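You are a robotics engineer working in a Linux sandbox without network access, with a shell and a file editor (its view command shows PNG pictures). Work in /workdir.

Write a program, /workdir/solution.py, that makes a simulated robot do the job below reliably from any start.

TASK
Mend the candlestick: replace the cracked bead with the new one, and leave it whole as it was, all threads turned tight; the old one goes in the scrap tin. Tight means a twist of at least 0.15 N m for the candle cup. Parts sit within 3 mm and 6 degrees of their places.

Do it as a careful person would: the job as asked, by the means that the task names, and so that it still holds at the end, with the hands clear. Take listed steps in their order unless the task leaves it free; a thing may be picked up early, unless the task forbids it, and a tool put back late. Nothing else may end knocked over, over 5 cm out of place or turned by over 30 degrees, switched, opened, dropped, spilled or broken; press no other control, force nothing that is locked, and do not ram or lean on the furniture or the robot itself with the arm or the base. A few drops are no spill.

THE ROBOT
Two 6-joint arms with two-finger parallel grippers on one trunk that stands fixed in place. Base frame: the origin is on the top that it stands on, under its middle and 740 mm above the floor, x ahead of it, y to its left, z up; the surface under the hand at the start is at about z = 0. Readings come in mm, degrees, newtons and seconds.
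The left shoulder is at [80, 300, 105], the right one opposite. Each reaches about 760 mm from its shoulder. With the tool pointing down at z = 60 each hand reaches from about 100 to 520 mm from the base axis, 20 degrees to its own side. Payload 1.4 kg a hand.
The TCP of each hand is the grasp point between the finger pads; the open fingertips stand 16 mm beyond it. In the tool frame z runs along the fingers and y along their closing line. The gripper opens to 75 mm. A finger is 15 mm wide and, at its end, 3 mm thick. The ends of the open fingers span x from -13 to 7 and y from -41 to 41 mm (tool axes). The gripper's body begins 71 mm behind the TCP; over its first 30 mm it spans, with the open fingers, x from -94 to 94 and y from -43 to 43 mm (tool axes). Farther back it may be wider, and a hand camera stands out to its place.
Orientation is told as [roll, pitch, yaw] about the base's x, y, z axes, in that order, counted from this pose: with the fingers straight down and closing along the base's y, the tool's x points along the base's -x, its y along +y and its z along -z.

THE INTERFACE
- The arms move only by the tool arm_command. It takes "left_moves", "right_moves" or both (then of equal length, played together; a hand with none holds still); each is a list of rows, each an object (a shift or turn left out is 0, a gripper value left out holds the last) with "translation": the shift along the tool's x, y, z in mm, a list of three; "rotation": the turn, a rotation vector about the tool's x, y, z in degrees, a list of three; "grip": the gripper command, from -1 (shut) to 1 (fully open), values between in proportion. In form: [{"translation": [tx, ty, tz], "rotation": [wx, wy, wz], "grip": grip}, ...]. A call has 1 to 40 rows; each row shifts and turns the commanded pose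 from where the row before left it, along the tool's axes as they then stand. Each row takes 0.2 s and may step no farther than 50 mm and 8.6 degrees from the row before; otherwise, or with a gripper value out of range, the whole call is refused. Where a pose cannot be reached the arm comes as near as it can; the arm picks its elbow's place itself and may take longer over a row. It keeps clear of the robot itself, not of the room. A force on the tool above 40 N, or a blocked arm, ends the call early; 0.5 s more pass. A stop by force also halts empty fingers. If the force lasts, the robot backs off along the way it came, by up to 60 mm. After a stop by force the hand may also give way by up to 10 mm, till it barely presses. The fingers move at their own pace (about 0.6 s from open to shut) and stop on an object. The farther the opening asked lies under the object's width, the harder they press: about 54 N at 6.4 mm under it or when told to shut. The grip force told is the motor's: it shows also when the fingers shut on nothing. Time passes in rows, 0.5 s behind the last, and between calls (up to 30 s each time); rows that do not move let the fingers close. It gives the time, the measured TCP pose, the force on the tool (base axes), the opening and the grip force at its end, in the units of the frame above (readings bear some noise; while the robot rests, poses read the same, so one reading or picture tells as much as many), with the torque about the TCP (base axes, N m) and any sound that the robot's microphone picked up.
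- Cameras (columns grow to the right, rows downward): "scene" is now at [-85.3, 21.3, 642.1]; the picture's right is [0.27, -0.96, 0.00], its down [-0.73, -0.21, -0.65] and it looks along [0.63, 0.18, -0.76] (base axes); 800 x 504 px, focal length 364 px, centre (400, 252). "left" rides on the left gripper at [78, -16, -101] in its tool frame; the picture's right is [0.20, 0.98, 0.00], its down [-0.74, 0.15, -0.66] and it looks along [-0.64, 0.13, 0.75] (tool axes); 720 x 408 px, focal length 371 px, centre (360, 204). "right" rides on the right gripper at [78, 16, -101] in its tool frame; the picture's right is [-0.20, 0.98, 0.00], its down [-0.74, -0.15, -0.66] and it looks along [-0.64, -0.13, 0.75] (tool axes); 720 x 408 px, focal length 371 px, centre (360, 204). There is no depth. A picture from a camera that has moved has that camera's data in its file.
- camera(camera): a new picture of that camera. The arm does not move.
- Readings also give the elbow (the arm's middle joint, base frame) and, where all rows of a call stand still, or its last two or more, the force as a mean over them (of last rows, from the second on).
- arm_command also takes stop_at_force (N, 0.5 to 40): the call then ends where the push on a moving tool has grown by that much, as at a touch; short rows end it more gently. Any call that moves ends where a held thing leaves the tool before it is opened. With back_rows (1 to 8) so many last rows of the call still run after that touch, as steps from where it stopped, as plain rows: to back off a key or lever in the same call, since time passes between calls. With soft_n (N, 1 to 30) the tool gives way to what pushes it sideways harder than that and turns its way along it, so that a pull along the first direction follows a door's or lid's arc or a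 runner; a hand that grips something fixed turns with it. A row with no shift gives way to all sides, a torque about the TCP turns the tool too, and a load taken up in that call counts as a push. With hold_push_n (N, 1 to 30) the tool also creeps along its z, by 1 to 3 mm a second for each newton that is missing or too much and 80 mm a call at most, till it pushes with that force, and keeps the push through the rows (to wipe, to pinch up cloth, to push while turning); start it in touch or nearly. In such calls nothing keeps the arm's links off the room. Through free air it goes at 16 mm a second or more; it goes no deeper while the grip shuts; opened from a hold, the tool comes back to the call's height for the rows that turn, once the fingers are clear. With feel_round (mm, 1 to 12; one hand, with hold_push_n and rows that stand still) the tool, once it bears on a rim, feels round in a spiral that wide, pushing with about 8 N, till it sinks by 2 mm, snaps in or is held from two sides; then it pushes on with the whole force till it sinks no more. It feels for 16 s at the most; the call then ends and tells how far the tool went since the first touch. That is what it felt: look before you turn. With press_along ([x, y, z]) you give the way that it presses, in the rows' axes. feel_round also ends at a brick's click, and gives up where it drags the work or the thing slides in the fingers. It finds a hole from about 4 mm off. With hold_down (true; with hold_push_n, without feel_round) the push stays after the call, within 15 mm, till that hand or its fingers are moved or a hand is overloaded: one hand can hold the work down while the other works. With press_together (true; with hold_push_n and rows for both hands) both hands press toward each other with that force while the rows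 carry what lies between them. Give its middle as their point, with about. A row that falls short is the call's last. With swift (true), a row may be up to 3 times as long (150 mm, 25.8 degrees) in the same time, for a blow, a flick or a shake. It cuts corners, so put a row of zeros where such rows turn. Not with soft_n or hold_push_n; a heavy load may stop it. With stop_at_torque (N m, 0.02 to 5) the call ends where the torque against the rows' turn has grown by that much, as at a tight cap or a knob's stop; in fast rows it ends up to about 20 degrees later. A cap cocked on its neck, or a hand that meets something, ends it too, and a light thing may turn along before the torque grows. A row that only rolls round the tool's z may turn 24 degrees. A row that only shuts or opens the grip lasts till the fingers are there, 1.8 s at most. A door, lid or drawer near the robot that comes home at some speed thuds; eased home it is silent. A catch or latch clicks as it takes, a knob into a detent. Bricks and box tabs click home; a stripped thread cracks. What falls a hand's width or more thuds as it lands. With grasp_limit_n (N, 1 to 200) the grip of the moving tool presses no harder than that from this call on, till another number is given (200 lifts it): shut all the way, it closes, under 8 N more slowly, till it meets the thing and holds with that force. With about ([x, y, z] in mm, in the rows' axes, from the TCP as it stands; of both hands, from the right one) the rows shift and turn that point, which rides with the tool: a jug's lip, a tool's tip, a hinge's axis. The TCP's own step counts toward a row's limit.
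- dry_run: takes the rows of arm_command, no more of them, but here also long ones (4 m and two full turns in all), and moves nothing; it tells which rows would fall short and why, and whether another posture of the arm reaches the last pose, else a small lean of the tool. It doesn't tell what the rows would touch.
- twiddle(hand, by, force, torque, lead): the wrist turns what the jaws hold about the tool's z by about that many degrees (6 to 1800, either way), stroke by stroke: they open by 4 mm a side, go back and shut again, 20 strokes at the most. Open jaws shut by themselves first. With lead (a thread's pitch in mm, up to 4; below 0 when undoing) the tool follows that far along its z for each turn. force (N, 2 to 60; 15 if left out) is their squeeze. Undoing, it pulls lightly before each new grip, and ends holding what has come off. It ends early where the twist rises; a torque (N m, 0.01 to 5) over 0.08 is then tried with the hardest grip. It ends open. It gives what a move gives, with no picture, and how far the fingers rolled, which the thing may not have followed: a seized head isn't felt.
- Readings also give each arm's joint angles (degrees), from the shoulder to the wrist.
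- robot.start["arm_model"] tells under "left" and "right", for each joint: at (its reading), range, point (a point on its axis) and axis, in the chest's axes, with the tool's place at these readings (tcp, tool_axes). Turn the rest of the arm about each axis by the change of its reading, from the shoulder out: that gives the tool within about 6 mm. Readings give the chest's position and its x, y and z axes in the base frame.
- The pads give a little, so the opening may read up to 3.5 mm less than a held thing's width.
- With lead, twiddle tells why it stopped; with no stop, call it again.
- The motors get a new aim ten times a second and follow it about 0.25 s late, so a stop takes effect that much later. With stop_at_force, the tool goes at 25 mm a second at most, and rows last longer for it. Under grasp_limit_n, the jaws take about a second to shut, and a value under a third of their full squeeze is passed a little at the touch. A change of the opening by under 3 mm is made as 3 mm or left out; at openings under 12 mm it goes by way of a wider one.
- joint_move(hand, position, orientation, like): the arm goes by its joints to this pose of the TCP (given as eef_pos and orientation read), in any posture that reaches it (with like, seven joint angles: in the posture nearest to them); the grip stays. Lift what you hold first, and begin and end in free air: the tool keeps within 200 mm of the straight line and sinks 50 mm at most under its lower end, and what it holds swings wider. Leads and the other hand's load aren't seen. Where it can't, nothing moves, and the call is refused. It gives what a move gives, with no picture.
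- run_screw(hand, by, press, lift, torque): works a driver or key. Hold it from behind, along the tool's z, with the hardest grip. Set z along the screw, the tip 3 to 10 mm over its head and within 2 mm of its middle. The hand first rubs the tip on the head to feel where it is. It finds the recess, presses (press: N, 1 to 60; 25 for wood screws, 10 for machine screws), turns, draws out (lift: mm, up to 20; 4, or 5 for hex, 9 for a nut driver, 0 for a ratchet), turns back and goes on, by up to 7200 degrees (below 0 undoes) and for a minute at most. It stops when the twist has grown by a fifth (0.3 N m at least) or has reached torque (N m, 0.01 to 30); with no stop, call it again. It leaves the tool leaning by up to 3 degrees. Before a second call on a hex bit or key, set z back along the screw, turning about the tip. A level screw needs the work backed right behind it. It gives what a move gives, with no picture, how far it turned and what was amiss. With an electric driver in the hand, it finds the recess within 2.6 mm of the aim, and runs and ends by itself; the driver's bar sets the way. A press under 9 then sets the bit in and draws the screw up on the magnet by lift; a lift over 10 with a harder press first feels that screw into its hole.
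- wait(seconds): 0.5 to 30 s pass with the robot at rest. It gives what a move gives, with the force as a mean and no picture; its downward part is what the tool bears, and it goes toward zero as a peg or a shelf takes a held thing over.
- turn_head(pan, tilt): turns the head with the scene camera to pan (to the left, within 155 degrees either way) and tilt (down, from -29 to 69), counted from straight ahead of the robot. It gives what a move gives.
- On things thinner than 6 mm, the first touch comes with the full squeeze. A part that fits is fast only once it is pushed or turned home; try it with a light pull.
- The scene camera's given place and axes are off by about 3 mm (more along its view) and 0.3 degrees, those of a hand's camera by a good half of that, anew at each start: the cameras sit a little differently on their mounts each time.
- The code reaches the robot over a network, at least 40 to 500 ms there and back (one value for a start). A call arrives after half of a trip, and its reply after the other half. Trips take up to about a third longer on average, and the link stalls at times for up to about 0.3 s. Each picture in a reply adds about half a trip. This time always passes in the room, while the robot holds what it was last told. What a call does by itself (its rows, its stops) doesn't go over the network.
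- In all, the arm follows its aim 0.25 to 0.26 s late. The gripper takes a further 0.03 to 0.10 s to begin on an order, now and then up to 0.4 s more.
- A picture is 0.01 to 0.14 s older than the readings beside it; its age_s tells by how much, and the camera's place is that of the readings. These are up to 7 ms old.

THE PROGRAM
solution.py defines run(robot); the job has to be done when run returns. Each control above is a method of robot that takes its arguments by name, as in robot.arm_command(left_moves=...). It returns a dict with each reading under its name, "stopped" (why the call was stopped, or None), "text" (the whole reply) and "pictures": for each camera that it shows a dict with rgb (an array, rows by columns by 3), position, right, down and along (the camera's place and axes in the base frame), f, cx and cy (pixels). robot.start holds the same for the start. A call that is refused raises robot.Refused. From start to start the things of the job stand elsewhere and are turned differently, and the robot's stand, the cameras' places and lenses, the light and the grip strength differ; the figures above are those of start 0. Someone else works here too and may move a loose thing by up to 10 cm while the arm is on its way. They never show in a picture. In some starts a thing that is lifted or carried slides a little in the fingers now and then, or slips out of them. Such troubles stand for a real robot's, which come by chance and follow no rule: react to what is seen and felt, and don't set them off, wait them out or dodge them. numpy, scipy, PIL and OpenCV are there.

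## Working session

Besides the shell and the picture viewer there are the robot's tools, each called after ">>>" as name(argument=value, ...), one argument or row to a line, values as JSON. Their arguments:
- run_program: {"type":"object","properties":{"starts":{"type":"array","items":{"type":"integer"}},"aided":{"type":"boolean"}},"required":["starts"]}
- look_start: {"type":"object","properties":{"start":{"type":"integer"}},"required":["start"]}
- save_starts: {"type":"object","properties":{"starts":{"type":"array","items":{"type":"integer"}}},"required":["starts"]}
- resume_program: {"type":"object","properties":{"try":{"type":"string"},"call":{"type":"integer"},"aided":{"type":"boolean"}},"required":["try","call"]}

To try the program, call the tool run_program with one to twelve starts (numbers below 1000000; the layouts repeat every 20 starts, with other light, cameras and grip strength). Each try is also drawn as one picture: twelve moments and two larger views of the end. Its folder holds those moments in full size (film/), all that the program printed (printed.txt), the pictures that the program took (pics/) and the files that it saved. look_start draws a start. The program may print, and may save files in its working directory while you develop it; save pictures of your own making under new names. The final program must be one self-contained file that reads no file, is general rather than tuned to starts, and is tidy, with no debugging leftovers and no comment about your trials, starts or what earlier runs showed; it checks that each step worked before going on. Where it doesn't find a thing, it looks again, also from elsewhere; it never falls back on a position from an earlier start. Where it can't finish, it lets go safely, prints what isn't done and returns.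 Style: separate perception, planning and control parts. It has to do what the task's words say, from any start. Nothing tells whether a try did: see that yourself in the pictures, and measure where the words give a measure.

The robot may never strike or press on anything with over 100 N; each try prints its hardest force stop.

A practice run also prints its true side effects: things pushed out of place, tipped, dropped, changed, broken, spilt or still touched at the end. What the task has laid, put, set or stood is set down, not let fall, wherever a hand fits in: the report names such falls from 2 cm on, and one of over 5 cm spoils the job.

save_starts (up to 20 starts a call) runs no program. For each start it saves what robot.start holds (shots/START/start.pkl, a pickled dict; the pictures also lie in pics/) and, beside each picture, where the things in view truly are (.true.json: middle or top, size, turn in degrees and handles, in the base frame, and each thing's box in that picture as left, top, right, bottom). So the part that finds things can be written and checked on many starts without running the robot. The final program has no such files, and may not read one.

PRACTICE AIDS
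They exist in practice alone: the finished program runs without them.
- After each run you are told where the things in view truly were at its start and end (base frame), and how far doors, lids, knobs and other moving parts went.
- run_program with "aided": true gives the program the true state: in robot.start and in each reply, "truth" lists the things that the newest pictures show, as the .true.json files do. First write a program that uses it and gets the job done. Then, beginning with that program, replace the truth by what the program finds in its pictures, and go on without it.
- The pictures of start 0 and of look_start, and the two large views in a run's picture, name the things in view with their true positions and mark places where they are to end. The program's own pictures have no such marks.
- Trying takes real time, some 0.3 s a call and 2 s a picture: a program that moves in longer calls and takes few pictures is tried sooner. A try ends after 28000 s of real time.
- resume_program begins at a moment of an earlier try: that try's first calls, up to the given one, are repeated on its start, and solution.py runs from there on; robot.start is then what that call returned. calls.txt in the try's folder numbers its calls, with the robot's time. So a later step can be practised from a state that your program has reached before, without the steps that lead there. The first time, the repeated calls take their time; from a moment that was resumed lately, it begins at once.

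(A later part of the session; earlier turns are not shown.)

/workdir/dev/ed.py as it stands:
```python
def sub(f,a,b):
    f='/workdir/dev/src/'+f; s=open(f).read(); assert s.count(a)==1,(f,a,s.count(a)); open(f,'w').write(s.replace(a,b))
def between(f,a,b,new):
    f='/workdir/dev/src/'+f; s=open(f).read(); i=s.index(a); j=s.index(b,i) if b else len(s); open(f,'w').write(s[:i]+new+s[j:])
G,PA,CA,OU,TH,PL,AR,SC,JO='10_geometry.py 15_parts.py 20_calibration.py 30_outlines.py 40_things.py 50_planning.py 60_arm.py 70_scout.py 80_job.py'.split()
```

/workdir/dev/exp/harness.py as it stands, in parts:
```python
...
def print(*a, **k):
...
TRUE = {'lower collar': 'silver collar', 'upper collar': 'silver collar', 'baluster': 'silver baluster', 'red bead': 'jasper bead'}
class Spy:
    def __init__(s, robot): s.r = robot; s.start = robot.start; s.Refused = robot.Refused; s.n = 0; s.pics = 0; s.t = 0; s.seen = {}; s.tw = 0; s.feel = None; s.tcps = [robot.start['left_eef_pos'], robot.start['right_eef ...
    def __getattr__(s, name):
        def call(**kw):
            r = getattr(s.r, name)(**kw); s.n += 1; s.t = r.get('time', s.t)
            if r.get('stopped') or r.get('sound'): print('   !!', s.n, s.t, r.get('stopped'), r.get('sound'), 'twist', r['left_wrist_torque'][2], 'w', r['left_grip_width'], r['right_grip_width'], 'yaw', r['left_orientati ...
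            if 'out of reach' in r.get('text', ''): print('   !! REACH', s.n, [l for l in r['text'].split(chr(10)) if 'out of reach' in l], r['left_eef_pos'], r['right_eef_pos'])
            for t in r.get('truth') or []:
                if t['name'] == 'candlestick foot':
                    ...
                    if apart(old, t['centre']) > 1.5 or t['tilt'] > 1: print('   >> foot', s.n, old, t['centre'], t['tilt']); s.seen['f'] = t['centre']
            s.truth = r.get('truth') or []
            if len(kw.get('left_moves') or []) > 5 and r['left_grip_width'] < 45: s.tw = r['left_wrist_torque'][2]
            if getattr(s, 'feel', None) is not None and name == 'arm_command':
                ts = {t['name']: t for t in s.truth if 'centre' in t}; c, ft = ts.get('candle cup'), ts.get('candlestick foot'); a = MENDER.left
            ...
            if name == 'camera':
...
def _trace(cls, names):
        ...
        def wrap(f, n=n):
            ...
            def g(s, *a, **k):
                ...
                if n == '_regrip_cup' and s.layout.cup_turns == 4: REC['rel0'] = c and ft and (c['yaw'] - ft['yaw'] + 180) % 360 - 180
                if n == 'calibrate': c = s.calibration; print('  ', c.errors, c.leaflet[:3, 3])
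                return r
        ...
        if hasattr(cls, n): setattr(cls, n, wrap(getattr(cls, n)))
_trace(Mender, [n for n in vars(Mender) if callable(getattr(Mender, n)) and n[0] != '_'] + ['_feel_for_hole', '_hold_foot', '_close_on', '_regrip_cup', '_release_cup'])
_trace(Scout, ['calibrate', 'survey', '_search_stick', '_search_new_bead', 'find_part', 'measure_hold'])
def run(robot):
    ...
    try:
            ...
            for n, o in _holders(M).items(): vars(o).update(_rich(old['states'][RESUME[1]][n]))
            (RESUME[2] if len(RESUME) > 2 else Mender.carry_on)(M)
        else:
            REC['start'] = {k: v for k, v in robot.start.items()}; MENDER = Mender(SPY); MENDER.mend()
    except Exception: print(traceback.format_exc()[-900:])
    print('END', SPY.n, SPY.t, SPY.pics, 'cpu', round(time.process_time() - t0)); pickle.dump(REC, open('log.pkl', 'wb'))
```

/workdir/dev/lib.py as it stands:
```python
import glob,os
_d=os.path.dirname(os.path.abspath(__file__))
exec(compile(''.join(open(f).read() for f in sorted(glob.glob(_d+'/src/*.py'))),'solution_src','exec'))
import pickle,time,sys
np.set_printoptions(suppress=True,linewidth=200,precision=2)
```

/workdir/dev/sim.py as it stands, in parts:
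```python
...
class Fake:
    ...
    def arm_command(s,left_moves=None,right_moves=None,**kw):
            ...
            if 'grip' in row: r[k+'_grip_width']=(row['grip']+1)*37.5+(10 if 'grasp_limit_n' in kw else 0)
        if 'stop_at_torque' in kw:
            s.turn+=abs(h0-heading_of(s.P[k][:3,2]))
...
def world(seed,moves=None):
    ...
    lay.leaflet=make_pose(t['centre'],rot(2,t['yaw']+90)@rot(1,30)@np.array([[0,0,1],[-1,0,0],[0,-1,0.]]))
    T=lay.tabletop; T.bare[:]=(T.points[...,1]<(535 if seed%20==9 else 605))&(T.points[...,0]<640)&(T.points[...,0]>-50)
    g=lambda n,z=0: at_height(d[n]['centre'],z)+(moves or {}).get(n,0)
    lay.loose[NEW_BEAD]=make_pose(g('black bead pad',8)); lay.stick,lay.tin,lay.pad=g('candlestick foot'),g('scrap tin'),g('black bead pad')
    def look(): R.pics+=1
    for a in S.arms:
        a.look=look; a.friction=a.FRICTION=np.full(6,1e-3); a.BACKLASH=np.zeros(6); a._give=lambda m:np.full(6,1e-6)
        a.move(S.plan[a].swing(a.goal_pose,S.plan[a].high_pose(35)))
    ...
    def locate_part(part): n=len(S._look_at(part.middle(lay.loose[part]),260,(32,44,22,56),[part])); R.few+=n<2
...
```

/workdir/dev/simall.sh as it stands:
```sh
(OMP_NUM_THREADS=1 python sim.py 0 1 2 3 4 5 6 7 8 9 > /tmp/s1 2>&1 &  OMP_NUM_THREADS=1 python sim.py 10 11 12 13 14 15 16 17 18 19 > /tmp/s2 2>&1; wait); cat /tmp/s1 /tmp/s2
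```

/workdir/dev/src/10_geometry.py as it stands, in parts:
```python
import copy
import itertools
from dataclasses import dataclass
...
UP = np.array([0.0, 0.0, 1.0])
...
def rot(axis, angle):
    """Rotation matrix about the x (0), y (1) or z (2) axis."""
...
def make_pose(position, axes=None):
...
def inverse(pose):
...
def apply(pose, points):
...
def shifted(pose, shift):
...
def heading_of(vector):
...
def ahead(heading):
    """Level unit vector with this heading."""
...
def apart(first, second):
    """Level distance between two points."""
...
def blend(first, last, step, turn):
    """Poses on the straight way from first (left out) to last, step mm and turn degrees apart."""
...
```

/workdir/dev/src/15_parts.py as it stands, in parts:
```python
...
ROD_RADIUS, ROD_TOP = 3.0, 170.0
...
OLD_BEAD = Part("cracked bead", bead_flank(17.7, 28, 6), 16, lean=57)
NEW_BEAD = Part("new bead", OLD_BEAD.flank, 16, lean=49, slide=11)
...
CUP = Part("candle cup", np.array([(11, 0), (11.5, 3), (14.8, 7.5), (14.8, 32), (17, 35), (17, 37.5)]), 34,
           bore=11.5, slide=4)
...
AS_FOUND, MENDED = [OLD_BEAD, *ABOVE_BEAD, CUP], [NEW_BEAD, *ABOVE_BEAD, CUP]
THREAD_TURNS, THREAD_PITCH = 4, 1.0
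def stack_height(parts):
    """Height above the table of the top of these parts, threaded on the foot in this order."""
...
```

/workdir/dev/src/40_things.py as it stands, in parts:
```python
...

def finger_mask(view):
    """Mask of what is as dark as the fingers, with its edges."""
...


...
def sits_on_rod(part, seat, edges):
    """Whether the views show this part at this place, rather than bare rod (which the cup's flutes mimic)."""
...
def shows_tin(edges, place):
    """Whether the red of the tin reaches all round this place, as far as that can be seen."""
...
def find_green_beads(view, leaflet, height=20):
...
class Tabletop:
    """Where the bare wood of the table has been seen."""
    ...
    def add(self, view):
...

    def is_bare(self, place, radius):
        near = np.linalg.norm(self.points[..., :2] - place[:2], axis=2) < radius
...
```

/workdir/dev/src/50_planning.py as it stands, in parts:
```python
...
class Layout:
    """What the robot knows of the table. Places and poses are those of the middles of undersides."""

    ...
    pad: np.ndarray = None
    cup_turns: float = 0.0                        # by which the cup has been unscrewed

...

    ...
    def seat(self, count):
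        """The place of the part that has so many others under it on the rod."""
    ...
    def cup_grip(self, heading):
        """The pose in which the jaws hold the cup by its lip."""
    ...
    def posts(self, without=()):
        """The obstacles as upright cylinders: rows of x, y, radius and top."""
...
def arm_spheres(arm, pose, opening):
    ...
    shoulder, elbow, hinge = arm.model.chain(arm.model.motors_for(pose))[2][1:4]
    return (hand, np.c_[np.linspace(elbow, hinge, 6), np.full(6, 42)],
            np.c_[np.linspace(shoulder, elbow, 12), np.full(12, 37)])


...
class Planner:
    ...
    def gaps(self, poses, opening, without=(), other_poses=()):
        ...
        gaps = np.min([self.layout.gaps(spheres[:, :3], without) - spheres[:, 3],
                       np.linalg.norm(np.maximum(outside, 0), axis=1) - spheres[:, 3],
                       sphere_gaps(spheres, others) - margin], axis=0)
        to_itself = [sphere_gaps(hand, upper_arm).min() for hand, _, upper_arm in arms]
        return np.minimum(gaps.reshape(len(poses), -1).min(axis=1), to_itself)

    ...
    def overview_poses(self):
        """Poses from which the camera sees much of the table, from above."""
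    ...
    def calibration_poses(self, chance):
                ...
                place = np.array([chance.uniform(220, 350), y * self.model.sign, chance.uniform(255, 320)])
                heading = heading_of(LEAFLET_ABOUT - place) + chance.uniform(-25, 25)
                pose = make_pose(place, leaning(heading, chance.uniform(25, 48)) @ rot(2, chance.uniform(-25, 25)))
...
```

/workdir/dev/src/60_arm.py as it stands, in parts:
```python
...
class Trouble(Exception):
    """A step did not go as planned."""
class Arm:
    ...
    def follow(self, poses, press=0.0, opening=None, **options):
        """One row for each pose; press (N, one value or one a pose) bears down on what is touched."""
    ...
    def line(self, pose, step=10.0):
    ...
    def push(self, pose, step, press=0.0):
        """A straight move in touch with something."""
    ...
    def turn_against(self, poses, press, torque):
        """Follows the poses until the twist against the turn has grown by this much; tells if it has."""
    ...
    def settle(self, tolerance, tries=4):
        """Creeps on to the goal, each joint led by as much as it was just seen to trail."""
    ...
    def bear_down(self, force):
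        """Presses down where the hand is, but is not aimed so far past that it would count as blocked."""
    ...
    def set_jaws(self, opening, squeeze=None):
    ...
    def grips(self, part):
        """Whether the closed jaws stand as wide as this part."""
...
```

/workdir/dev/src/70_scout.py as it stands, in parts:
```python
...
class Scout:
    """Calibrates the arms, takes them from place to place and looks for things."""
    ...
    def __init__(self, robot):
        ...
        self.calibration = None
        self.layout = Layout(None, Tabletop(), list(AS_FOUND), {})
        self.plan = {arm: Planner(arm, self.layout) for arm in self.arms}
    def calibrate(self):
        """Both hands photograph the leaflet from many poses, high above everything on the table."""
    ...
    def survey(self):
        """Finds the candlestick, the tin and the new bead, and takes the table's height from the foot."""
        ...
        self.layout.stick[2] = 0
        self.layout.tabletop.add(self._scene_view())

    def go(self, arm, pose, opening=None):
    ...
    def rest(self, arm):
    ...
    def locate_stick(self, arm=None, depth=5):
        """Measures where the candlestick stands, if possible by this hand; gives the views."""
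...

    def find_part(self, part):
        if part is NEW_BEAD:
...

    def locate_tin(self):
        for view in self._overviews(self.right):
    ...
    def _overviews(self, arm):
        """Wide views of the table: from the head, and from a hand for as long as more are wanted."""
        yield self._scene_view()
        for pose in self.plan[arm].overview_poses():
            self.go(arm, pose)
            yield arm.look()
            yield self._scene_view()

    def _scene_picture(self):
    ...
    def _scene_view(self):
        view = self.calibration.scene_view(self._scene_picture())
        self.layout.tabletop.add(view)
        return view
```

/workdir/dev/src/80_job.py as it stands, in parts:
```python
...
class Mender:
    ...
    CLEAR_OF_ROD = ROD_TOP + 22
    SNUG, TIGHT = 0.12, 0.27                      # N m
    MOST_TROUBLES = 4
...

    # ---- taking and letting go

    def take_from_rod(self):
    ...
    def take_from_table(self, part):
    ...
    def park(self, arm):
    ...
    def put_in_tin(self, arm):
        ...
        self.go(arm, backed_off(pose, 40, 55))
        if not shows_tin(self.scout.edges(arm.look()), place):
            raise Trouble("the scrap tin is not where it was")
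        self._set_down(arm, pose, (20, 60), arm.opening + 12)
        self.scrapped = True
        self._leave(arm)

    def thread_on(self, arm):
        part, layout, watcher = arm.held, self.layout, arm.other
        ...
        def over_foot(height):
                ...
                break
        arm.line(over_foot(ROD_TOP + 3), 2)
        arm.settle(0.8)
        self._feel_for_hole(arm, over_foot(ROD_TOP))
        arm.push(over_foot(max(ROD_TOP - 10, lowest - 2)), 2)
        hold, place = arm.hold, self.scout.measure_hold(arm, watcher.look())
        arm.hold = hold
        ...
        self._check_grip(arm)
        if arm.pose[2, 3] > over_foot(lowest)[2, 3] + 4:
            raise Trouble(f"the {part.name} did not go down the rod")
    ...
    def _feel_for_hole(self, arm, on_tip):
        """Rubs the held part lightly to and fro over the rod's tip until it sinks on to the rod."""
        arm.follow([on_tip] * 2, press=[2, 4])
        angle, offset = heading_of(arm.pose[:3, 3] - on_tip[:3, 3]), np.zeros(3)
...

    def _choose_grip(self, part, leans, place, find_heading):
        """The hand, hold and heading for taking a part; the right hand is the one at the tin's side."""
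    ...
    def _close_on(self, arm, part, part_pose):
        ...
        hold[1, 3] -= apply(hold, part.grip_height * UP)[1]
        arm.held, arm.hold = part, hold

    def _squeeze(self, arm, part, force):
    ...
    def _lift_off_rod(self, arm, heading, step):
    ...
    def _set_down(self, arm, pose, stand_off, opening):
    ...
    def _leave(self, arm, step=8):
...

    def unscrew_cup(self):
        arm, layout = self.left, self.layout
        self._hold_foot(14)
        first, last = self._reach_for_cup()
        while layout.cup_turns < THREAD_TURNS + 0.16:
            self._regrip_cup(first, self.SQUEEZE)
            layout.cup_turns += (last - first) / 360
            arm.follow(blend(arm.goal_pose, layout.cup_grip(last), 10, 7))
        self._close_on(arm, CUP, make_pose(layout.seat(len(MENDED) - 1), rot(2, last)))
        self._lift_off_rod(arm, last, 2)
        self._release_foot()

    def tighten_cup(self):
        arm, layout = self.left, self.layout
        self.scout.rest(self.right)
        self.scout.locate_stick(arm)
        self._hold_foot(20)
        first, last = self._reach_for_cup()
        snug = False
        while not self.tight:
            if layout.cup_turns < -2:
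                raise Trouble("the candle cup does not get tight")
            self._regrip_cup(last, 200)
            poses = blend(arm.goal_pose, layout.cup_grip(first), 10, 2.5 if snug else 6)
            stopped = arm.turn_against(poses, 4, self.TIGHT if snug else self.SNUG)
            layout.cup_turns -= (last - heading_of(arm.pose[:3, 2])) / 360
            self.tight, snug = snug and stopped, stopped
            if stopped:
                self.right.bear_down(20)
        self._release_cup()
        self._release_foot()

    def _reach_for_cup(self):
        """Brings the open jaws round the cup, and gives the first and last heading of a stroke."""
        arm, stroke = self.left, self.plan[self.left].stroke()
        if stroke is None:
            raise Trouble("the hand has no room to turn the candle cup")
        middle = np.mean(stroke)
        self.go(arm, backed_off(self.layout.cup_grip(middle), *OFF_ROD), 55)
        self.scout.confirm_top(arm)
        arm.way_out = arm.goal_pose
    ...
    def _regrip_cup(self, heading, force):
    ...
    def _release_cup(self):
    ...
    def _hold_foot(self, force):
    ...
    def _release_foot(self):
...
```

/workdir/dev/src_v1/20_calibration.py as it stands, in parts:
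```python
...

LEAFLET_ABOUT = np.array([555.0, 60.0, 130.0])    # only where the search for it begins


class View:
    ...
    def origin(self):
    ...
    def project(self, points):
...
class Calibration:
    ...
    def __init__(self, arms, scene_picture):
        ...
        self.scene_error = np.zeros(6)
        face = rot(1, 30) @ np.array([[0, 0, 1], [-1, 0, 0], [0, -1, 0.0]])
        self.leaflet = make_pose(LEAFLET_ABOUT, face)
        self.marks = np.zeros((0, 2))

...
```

View /tmp/o.png

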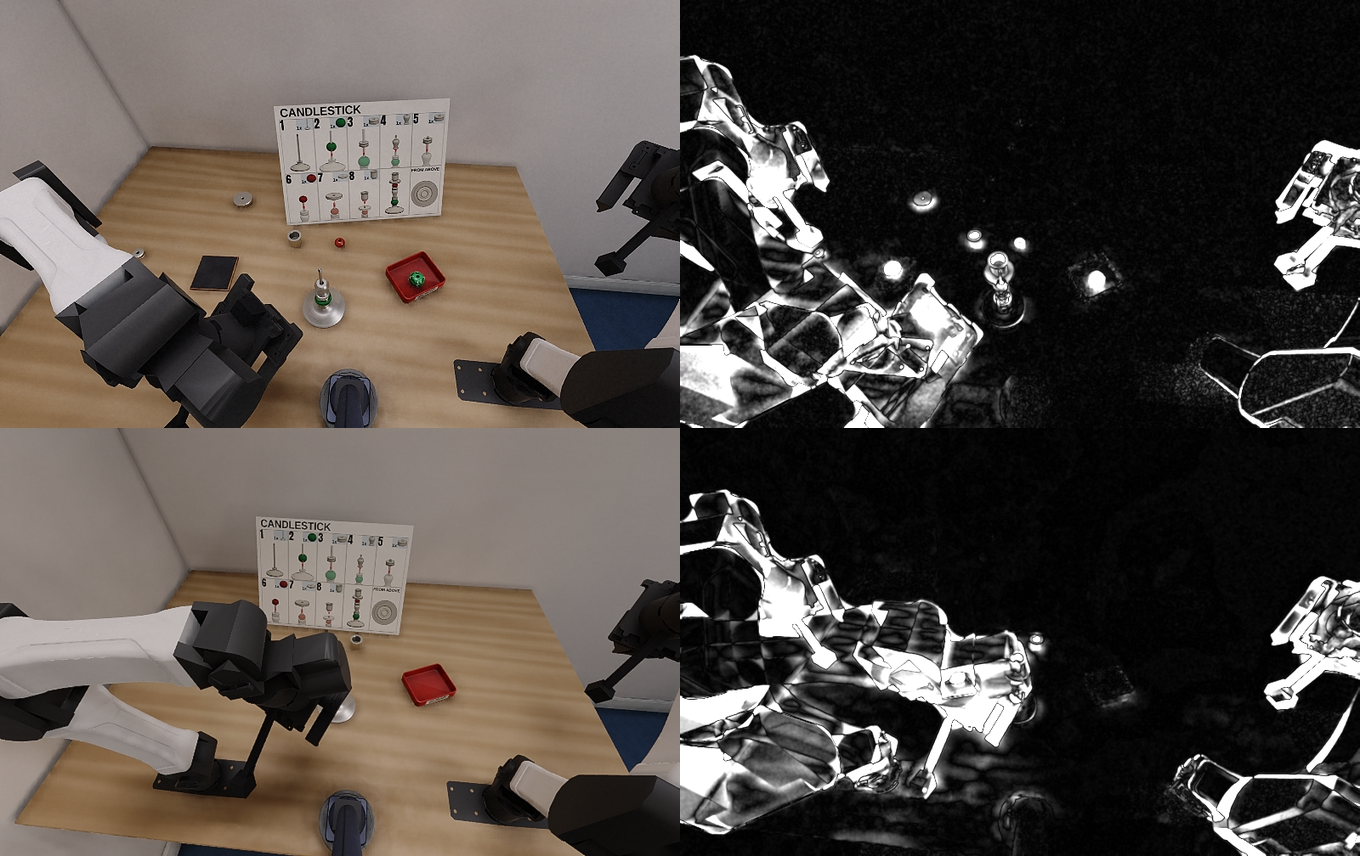

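```bash
cd /workdir/dev; cat > /tmp/p.py <<'P'
from ed import *
# ---- perception
sub(TH,'''    def is_bare(self, place, radius):''','''    def left_edge(self):
        """How far to the left the table has been seen to reach; there it meets the wall."""
        strip = (self.points[:, 0, 0] > 380) & (self.points[:, 0, 0] < 600)
        return max(self.points[0, self.bare[strip].mean(axis=0) > 0.5, 1], default=0)

    def spots(self, view, hidden):
        """Places where something that stands out from the wood lies on what was bare table, the boldest first."""
        pixels = np.float32(view.project(self.points + 10 * UP))
        blur = 0.3 * self.CELL * view.focal / view.origin[2]
        colour = np.log(cv2.GaussianBlur(np.float32(view.rgb), (0, 0), blur) + 10)
        colour = cv2.remap(colour, pixels, None, cv2.INTER_LINEAR)
        contrast = np.abs(colour - ndimage.median_filter(colour, (17, 17, 1))).max(axis=2)
        seen = cv2.remap(np.uint8(~hidden), pixels, None, cv2.INTER_NEAREST) > 0
        inside = ndimage.binary_erosion(seen & ndimage.binary_closing(self.bare, iterations=3), iterations=2)
        boldness = ndimage.gaussian_filter(np.maximum(contrast - 0.1, 0) * inside, 2)
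        peaks = (boldness == ndimage.maximum_filter(boldness, 11)) & (boldness > 0.015)
        return list(self.points[peaks][np.argsort(-boldness[peaks])])

    def is_bare(self, place, radius):''')
sub(TH,'''def finger_mask(view):''','''def covered_by_posts(view, posts):
    """Mask of the pixels that these upright cylinders (rows of x, y, radius, top) cover."""
    mask = np.zeros(view.rgb.shape[:2], np.uint8)
    for x, y, radius, top in posts:
        rims = np.array([(x, y, z) + radius * ahead(angle) for angle in range(0, 360, 20) for z in (0, top)])
        if apply(inverse(view.pose), rims)[:, 2].min() > 20:
            cv2.fillConvexPoly(mask, cv2.convexHull(np.int32(view.project(rims))), 1)
    return mask > 0


def finger_mask(view):''')
# ---- planning
sub(PL,'''    cup_turns: float = 0.0 ''','''    wall: float = 520.0                           # its y, to the left of the table
    cup_turns: float = 0.0 ''')
sub(PL,'''np.c_[np.linspace(elbow, hinge, 6), np.full(6, 42)]''','''np.c_[np.linspace(elbow, hinge, 6), [58, 42, 42, 42, 42, 42]]''')
sub(PL,'''                       np.linalg.norm(np.maximum(outside, 0), axis=1) - spheres[:, 3],
''','''                       np.linalg.norm(np.maximum(outside, 0), axis=1) - spheres[:, 3],
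                       self.layout.wall - spheres[:, 1] - spheres[:, 3],
''')
# ---- scout
sub(SC,'''        self.layout = Layout(None, Tabletop(), list(AS_FOUND), {})''','''        self.layout = Layout(LEAFLET_ABOUT, Tabletop(), list(AS_FOUND), {})''')
sub(CA,'''LEAFLET_ABOUT = np.array([555.0, 60.0, 130.0])    # only where the search for it begins
''','''# Only where the search for the leaflet begins.
LEAFLET_ABOUT = make_pose((555, 60, 130), rot(1, 30) @ np.array([[0, 0, 1], [-1, 0, 0], [0, -1, 0]]))
''')
sub(CA,'''        face = rot(1, 30) @ np.array([[0, 0, 1], [-1, 0, 0], [0, -1, 0.0]])
        self.leaflet = make_pose(LEAFLET_ABOUT, face)
''','''        self.leaflet = LEAFLET_ABOUT.copy()
''')
sub(PL,'heading_of(LEAFLET_ABOUT - place)','heading_of(LEAFLET_ABOUT[:3, 3] - place)')
sub(SC,'''        self.layout.tabletop.add(view)
        return view''','''        self.layout.tabletop.add(view)
        self.layout.wall = max(self.layout.wall, self.layout.tabletop.left_edge())
        return view''')
sub(SC,'''        self.layout.tabletop.add(self._scene_view())
''','''        self._scene_view()
''')
between(SC,'    def find_part(self, part):','    def locate_tin(self):','''    def check_stack(self):
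        """Looks again at the candlestick, and at whether the part taken to be topmost is there."""
        layout, edges = self.layout, self.locate_stick()
        if layout.threaded and not sits_on_rod(layout.threaded[-1], layout.seat(len(layout.threaded) - 1), edges):
            layout.threaded.pop()

    def finds_on_rod(self, part):
        """Whether a part that has gone astray has slid on to the rod, as the next one there."""
        layout, count = self.layout, len(self.layout.threaded)
        if part not in AS_FOUND[count:count + 1] + MENDED[count:count + 1]:
            return False
        if part is CUP:
            layout.cup_turns = THREAD_TURNS
        edges = self.locate_stick()
        return sits_on_rod(part, layout.seat(count), edges)

    def finds_in_tin(self):
        """Whether there is a green bead in the tin."""
        self.locate_tin()
        views = itertools.islice(self._overviews(self.right), 3)
        return any(apart(place, self.layout.tin) < 45 for view in views
                   for place in find_green_beads(view, self.layout.leaflet, 16))

    def find_on_table(self, part):
        """Looks closely at whatever lies on the table and is not accounted for."""
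        layout, tried = self.layout, []
        for view in self._overviews(self.left):
            hidden = self.edges(view).hidden | covered_by_posts(view, layout.posts(["table"]))
            places = find_green_beads(view, layout.leaflet) if part in (OLD_BEAD, NEW_BEAD) else []
            for place in places + layout.tabletop.spots(view, hidden)[:2]:
                taken = tried + [layout.stick, layout.tin] + [pose[:3, 3] for pose in layout.loose.values()]
                if min(apart(place, other) for other in taken) > 22:
                    tried.append(place)
                    layout.loose[part] = make_pose(place)
                    with contextlib.suppress(Trouble):
                        return self.locate_part(part)
                    layout.loose.pop(part, None)
        raise Trouble(f"the {part.name} was not found")

''')
sub(G,'import copy\n','import contextlib\nimport copy\n')
sub(SC,'''        """Wide views of the table: from the head, and from a hand for as long as more are wanted."""
        yield self._scene_view()
        for pose in self.plan[arm].overview_poses():
            self.go(arm, pose)
            yield arm.look()
            yield self._scene_view()
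''','''        """Wide views of the table: from the head, and from the hands for as long as more are wanted."""
        yield self._scene_view()
        for arm in (arm, arm.other):
            for idle in (arm.other, arm):
                self.rest(idle)
            yield self._scene_view()
            for pose in self.plan[arm].overview_poses():
                self.go(arm, pose)
                yield arm.look()
                yield self._scene_view()
''')
# ---- job
between(JO,'    SNUG, TIGHT =','    # ---- taking and letting go','''    SNUG, TIGHT = 0.12, 0.3                       # N m; the latter with the joints' friction, of about 0.07
    MOST_TROUBLES = 14

    def __init__(self, robot):
        self.robot, self.scout = robot, Scout(robot)
        self.left, self.right = self.arms = self.scout.arms
        self.layout, self.plan, self.go = self.scout.layout, self.scout.plan, self.scout.go
        self.calibrated = self.surveyed = self.scrapped = self.tight = self.done = False
        self.grip_spoilt = False                  # the held part may have been twisted in the jaws

    def mend(self):
        troubled = False
        for _ in range(self.MOST_TROUBLES):
            try:
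                if troubled:
                    self.recover()
                while not self.done:
                    self.next_step()
                print("The candlestick is mended, and the cracked bead is in the scrap tin.")
                return
            except (Trouble, self.robot.Refused) as trouble:
                print(f"Trouble: {trouble}.")
                troubled = True
        self.give_up()

    def next_step(self):
        threaded, loose = self.layout.threaded, self.layout.loose
        wanted = None if OLD_BEAD in threaded or CUP in threaded else MENDED[len(threaded)]
        holder = next((arm for arm in self.arms if arm.held), None)
        missing = [part for part in [*MENDED, *[OLD_BEAD] * (not self.scrapped)] if part not in [*threaded, *loose]]
        if not self.calibrated:
            self.scout.calibrate()
            self.calibrated = True
        elif not self.surveyed:
            self.scout.survey()
            self.surveyed = True
        elif holder and holder.held is OLD_BEAD:
            self.put_in_tin(holder)
        elif holder and holder.held is wanted and self._held_fit_for_rod(holder):
            self.thread_on(holder)
        elif holder:
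            self.park(holder)
        elif missing:
            self.find(missing[0])
        elif threaded == AS_FOUND:
            self.unscrew_cup()
        elif OLD_BEAD in threaded:
            self.take_from_rod()
        elif not self.scrapped:
            self.take_from_table(OLD_BEAD)
        elif wanted:
            self.take_from_table(wanted)
        elif not self.tight:
            self.tighten_cup()
        else:
            self.inspect()

    def recover(self):
        """Brings both hands out into the open, and looks again at the candlestick."""
        for arm in sorted(self.arms, key=lambda arm: arm.way_out is not None):
            self._withdraw(arm)
        if self.surveyed:
            self.scout.check_stack()

    def find(self, part):
        if part is OLD_BEAD and self.scout.finds_in_tin():
            self.scrapped = True
        elif self.scout.finds_on_rod(part):
            self.layout.threaded.append(part)
        else:
            self.scout.find_on_table(part)

    def inspect(self):
        self.scout.check_stack()
        for arm in self.arms:
            self.scout.rest(arm)
        self.scrapped = self.scout.finds_in_tin()
        for arm in self.arms:
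            self.scout.rest(arm)
        self.tight = self.layout.threaded == MENDED
        self.done = self.tight and self.scrapped
        if not self.done:
            raise Trouble("the last look shows that the job is not complete")

    def give_up(self):
        """Sets down what is held, takes the hands away and tells what is left to do."""
        for arm, step in itertools.product(self.arms, (self._withdraw, self.park, self._withdraw)):
            with contextlib.suppress(Trouble, self.robot.Refused):
                if arm.held or step == self._withdraw:
                    step(arm)
        undone = [f"the {part.name} is not on the rod" for part in MENDED if part not in self.layout.threaded]
        undone += ["the cracked bead is not in the scrap tin"] * (not self.scrapped)
        undone += ["the candle cup has not been turned tight"] * (not self.tight)
        print("Not done:", "; ".join(undone or ["the last look at the work"]) + ".")

    def _withdraw(self, arm):
        way_out, arm.way_out = arm.way_out, None
        if arm.held and not arm.grips(arm.held):
            arm.held = None
        if way_out is not None:
            if not arm.held and arm.opening > 10:
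                arm.set_jaws(arm.opening + 25)
            arm.push(way_out, 8)
        self.scout.rest(arm)

''')
sub(JO,'''        if not shows_tin(self.scout.edges(arm.look()), place):
            raise Trouble("the scrap tin is not where it was")
        self._set_down(arm, pose, (20, 60), arm.opening + 12)
        self.scrapped = True
        self._leave(arm)
''','''        if not shows_tin(self.scout.edges(arm.look()), place):
            raise Trouble("the scrap tin is not where it was")
        self._set_down(arm, pose, (20, 60), arm.opening + 12)
        self._leave(arm)
        self.scout.rest(arm)
        self.scrapped = self.scout.finds_in_tin()
''')
between(JO,'''        arm.line(over_foot(ROD_TOP + 3), 2)''','''        arm.push(over_foot(max(ROD_TOP - 10''','''        arm.line(over_foot(ROD_TOP + 3), 2)
        arm.settle(0.8)
        self.grip_spoilt = True
        self._feel_for_hole(arm, over_foot(ROD_TOP))
''')
sub(JO,'''over_foot(lowest)[2, 3] + 4:''','''over_foot(stack_height(layout.threaded) + 16)[2, 3]:''')
between(JO,'''        arm.follow([on_tip] * 2, press=[2, 4])''','''    def _choose_grip''','''        arm.follow([shifted(on_tip, -z * UP) for z in (-1, 0, 1, 1, 1, 1)], press=[0, 0, 0, 1, 2.5, 4])
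        angle, lag, sunk = heading_of(arm.pose[:3, 3] - on_tip[:3, 3]), 1.0, -2.5 if arm.held is CUP else -6
        for count, turn in enumerate([180, 160, 140, 170, 120] * 3):
            height = arm.pose[2, 3] - on_tip[2, 3]
            if height < sunk:
                return
            if arm.held is CUP:
                sunk = max(sunk, height - 2.8)
            angle, radius = angle + turn, 2.8 + count / 10
            arm.push(shifted(on_tip, (radius + lag) * ahead(angle)), 2.5, press=4)
            lag = np.clip(lag + 0.6 * (radius - (arm.pose - on_tip)[:3, 3] @ ahead(angle)), 0, 4.5)
        raise Trouble(f"the {arm.held.name} did not find the rod")

    def _held_fit_for_rod(self, arm):
        """Whether the fingers lean from the part's axis about as they must at the rod."""
        return abs(np.degrees(np.arccos(-arm.hold[2, 2])) - arm.held.lean) < 8 and not self.grip_spoilt

''')
sub(JO,'''        arm.held, arm.hold = part, hold
''','''        arm.held, arm.hold, self.grip_spoilt = part, hold, False
''')
between(JO,'    def unscrew_cup(self):','    def _reach_for_cup(self):','''    def unscrew_cup(self):
        arm, layout = self.left, self.layout
        self._hold_foot(14)
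        first, last = self._reach_for_cup()
        for _ in range(round(3 * THREAD_TURNS * 360 / (last - first))):
            self._regrip_cup(first, self.SQUEEZE)
            layout.cup_turns += (last - first) / 360
            arm.follow(blend(arm.goal_pose, layout.cup_grip(last), 10, 7))
            if layout.cup_turns > THREAD_TURNS + 0.16 and self._cup_comes_off(last):
                self._lift_off_rod(arm, last, 2)
                self._release_foot()
                return
        raise Trouble("the candle cup does not come off")

    def _cup_comes_off(self, heading):
        """Tries the cup with a light pull, and is left holding it if it follows."""
        arm, pose = self.left, self.left.goal_pose
        self._close_on(arm, CUP, make_pose(self.layout.seat(len(MENDED) - 1), rot(2, heading)))
        arm.held = None
        arm.push(shifted(pose, 12 * UP), 2)
        if arm.pose[2, 3] > pose[2, 3] + 6:
            arm.held = CUP
        else:
            arm.push(pose, 3)
        return arm.held is CUP

    def tighten_cup(self):
        arm, layout = self.left, self.layout
        self.scout.rest(self.right)
        self.scout.locate_stick(arm)
        self._hold_foot(20)
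        first, last = self._reach_for_cup()
        for _ in range(round(1.5 * THREAD_TURNS * 360 / (last - first))):
            self._regrip_cup(last, 200)
            stopped = arm.turn_against(blend(arm.goal_pose, layout.cup_grip(first), 10, 6), 4, self.SNUG)
            layout.cup_turns -= (last - heading_of(arm.pose[:3, 2])) / 360
            if stopped:
                self.right.bear_down(20)
            if (stopped or arm.twist > self.TIGHT - 0.05) and self._turn_home(first, last):
                self.tight = True
                self._release_cup()
                self._release_foot()
                return
        raise Trouble("the candle cup does not get tight")

    def _turn_home(self, first, last, step=4):
        """Turns the cup on in small steps until the mean twist of the last ones tells that it is tight."""
        self._regrip_cup(last, 200)
        twists = []
        for turned in np.arange(step, last - first, step):
            self.left.follow([self.layout.cup_grip(last - turned)], press=4)
            self.layout.cup_turns -= step / 360
            twists.append(self.left.twist)
            if turned >= 20 and np.mean(twists[-4:]) > self.TIGHT - 0.0015 * max(turned - 40, 0):
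                return True
        return False

''')
P
./py /tmp/p.py; grep -n "LEAFLET_ABOUT" src/*.py; python - <<'P'
s=open('/workdir/dev/exp/harness.py').read()
s=s.replace("Mender.carry_on","Mender.mend").replace("'find_part',","'find_on_table', 'finds_on_rod', 'finds_in_tin',").replace("'_release_cup'])","'_release_cup', '_turn_home'])")
s=s.replace("""                if n == 'calibrate':""","""                if n in ('finds_on_rod', 'finds_in_tin'): print('   ->', r)
                if n == '_turn_home': print('   home', r, SPY.n - n0 - 3, SPY.tws[-(SPY.n - n0 - 3):])
                if n == 'calibrate':""")
s=s.replace("            s.truth = r.get('truth') or []\n","            s.truth = r.get('truth') or []\n            if name == 'arm_command': s.tws.append(r['left_wrist_torque'][2])\n").replace("s.tw = 0; ","s.tw = 0; s.tws = []; ",1)
s=s.replace("    except Exception: print(traceback.format_exc()[-900:])","    except Exception: print('CRASH ' + traceback.format_exc()[-900:])")
s=s.replace("""            if 'out of reach' in""","""            if 'left the tool' in (r.get('stopped') or ''):
                h = [TRUE.get(a.held.name, a.held.name) for a in MENDER.arms if a.held]; print('SLIP', h, r['left_eef_pos'], [(t['centre'], t['tilt']) for t in r.get('truth') or [] if t['name'] in h])
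            if 'out of reach' in""")
open('/workdir/dev/exp/harness.py','w').write(s)
s=open('/workdir/dev/sim.py').read()
s=s.replace("    def look(): R.pics+=1\n","    def look(): R.pics+=1\n    lay.wall=T.left_edge(); M.calibrated=M.surveyed=True; S.finds_in_tin=lambda:True\n")
s=s.replace("        if 'stop_at_torque' in kw:","        r['left_wrist_torque']=[0,0,.4*(s.turn>1460)]\n        if 'stop_at_torque' in kw:").replace("535 if seed%20==9 else 605","535 if seed%20==9 else 620")
open('/workdir/dev/sim.py','w').write(s)
P
bash simall.sh | cut -c1-200
```

```text
src/20_calibration.py:6:LEAFLET_ABOUT = make_pose((555, 60, 130), rot(1, 30) @ np.array([[0, 0, 1], [-1, 0, 0], [0, -1, 0]]))
src/20_calibration.py:71:        self.leaflet = LEAFLET_ABOUT.copy()
src/50_planning.py:268:                heading = heading_of(LEAFLET_ABOUT[:3, 3] - place) + chance.uniform(-25, 25)
src/70_scout.py:16:        self.layout = Layout(LEAFLET_ABOUT, Tabletop(), list(AS_FOUND), {})
0 [310. 150.] ok 380 3377 60 few 0 [('stroke', 100), 107, 107, 112, 112, 112, 112, 112, ('stroke', 100)] slowest (0.9, 3, (38, 'take_from_rod')) legs 3 gap (19, '_look_at') 14
1 [226. -52.] ok 389 3344 59 few 1 [('stroke', 100), 111, 111, 111, 111, 111, 111, 111, ('stroke', 100)] slowest (0.4, 2, (97, 'rest')) legs 2 gap (18, '_look_at') 13
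2 [193. 152.] ok 387 3528 56 few 0 [('stroke', 100), 227, 112, 112, 112, 107, 117, 122, ('stroke', 100)] slowest (0.4, 3, (40, 'take_from_rod')) legs 3 gap (17, 'take_from_table') 14
3 [127. 107.] ok 400 3679 59 few 1 [('stroke', 100), 256, 142, 142, 142, 147, 147, 212, ('stroke', 100)] slowest (1.6, 3, (40, 'take_from_rod')) legs 3 gap (17, '_look_at') 22
4 [243.  39.] ok 376 3282 60 few 0 [('stroke', 100), 107, 107, 107, 107, 107, 117, 107, ('stroke', 100)] slowest (0.5, 2, (42, 'park')) legs 2 gap (19, 'take_from_table') 13
5 [313. 192.] ok 379 3404 60 few 0 [('stroke', 100), 106, 111, 111, 106, 106, 116, 106, ('stroke', 100)] slowest (0.4, 2, (35, 'take_from_rod')) legs 2 gap (21, 'take_from_table') 16
6 [342. 126.] ok 376 3322 60 few 0 [('stroke', 100), 108, 108, 108, 108, 108, 108, 108, ('stroke', 100)] slowest (0.5, 2, (27, 'thread_on')) legs 2 gap (16, 'park') 14
7 [318. 116.] ok 381 3380 60 few 0 [('stroke', 100), 104, 104, 104, 104, 104, 114, 104, ('stroke', 100)] slowest (0.8, 3, (41, 'take_from_rod')) legs 3 gap (17, '_look_at') 19
8 [206. 147.] ok 386 3451 56 few 0 [('stroke', 100), 108, 108, 108, 148, 103, 113, 118, ('stroke', 100)] slowest (1.6, 3, (32, 'take_from_rod')) legs 3 gap (19, '_look_at') 20
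9 [168.  94.] ok 371 3570 56 few 0 [('stroke', 100), 242, 242, 227, 227, 227, 212, 212, ('stroke', 100)] slowest (0.5, 2, (27, 'thread_on')) legs 2 gap (14, '_reach_for_cup') 15
10 [179.  68.] ok 405 3618 64 few 0 [('stroke', 100), 225, 225, 120, 120, 135, 135, 135, ('stroke', 100)] slowest (0.5, 3, (38, 'take_from_rod')) legs 3 gap (17, '_look_at') 16
11 [202.  73.] ok 389 3527 60 few 0 [('stroke', 100), 217, 217, 112, 112, 127, 127, 127, ('stroke', 100)] slowest (0.3, 2, (69, '_look_at')) legs 2 gap (18, 'take_from_table') 14
12 [235.  59.] ok 388 3423 63 few 1 [('stroke', 100), 103, 103, 108, 108, 108, 108, 108, ('stroke', 100)] slowest (0.4, 2, (42, 'take_from_rod')) legs 2 gap (18, 'take_from_table') 11
13 [342. 137.] ok 382 3329 60 few 0 [('stroke', 100), 107, 107, 107, 107, 107, 117, 107, ('stroke', 100)] slowest (0.6, 3, (48, 'take_from_rod')) legs 3 gap (20, 'take_from_table') 20
14 [294. 161.] ok 399 3502 64 few 0 [('stroke', 100), 104, 104, 109, 109, 104, 114, 104, ('stroke', 100)] slowest (1.1, 3, (34, 'take_from_rod')) legs 3 gap (5, 'park') 17
15 [179.   0.] ok 417 3321 60 few 0 [('stroke', 80), 127, 127, 127, 127, 127, 127, 127, ('stroke', 80)] slowest (0.3, 2, (27, 'put_in_tin')) legs 2 gap (19, 'take_from_table') 11
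16 [384. 106.] ok 379 3265 58 few 2 [('stroke', 100), 112, 112, 112, 112, 112, 112, 112, ('stroke', 100)] slowest (0.5, 2, (23, 'thread_on')) legs 2 gap (22, '_hold_foot') 13
17 [280.  71.] ok 377 3274 60 few 0 [('stroke', 100), 105, 105, 105, 105, 105, 115, 105, ('stroke', 100)] slowest (0.4, 2, (40, 'take_from_rod')) legs 2 gap (18, 'take_from_table') 15
18 [390.  93.] ok 379 3245 58 few 2 [('stroke', 100), 112, 112, 112, 112, 112, 112, 112, ('stroke', 100)] slowest (0.7, 2, (27, 'park')) legs 2 gap (7, 'take_from_table') 17
19 [322.  50.] ok 387 3449 63 few 1 [('stroke', 100), 107, 107, 107, 107, 107, 117, 107, ('stroke', 100)] slowest (0.4, 2, (45, 'park')) legs 2 gap (16, 'park') 15
```

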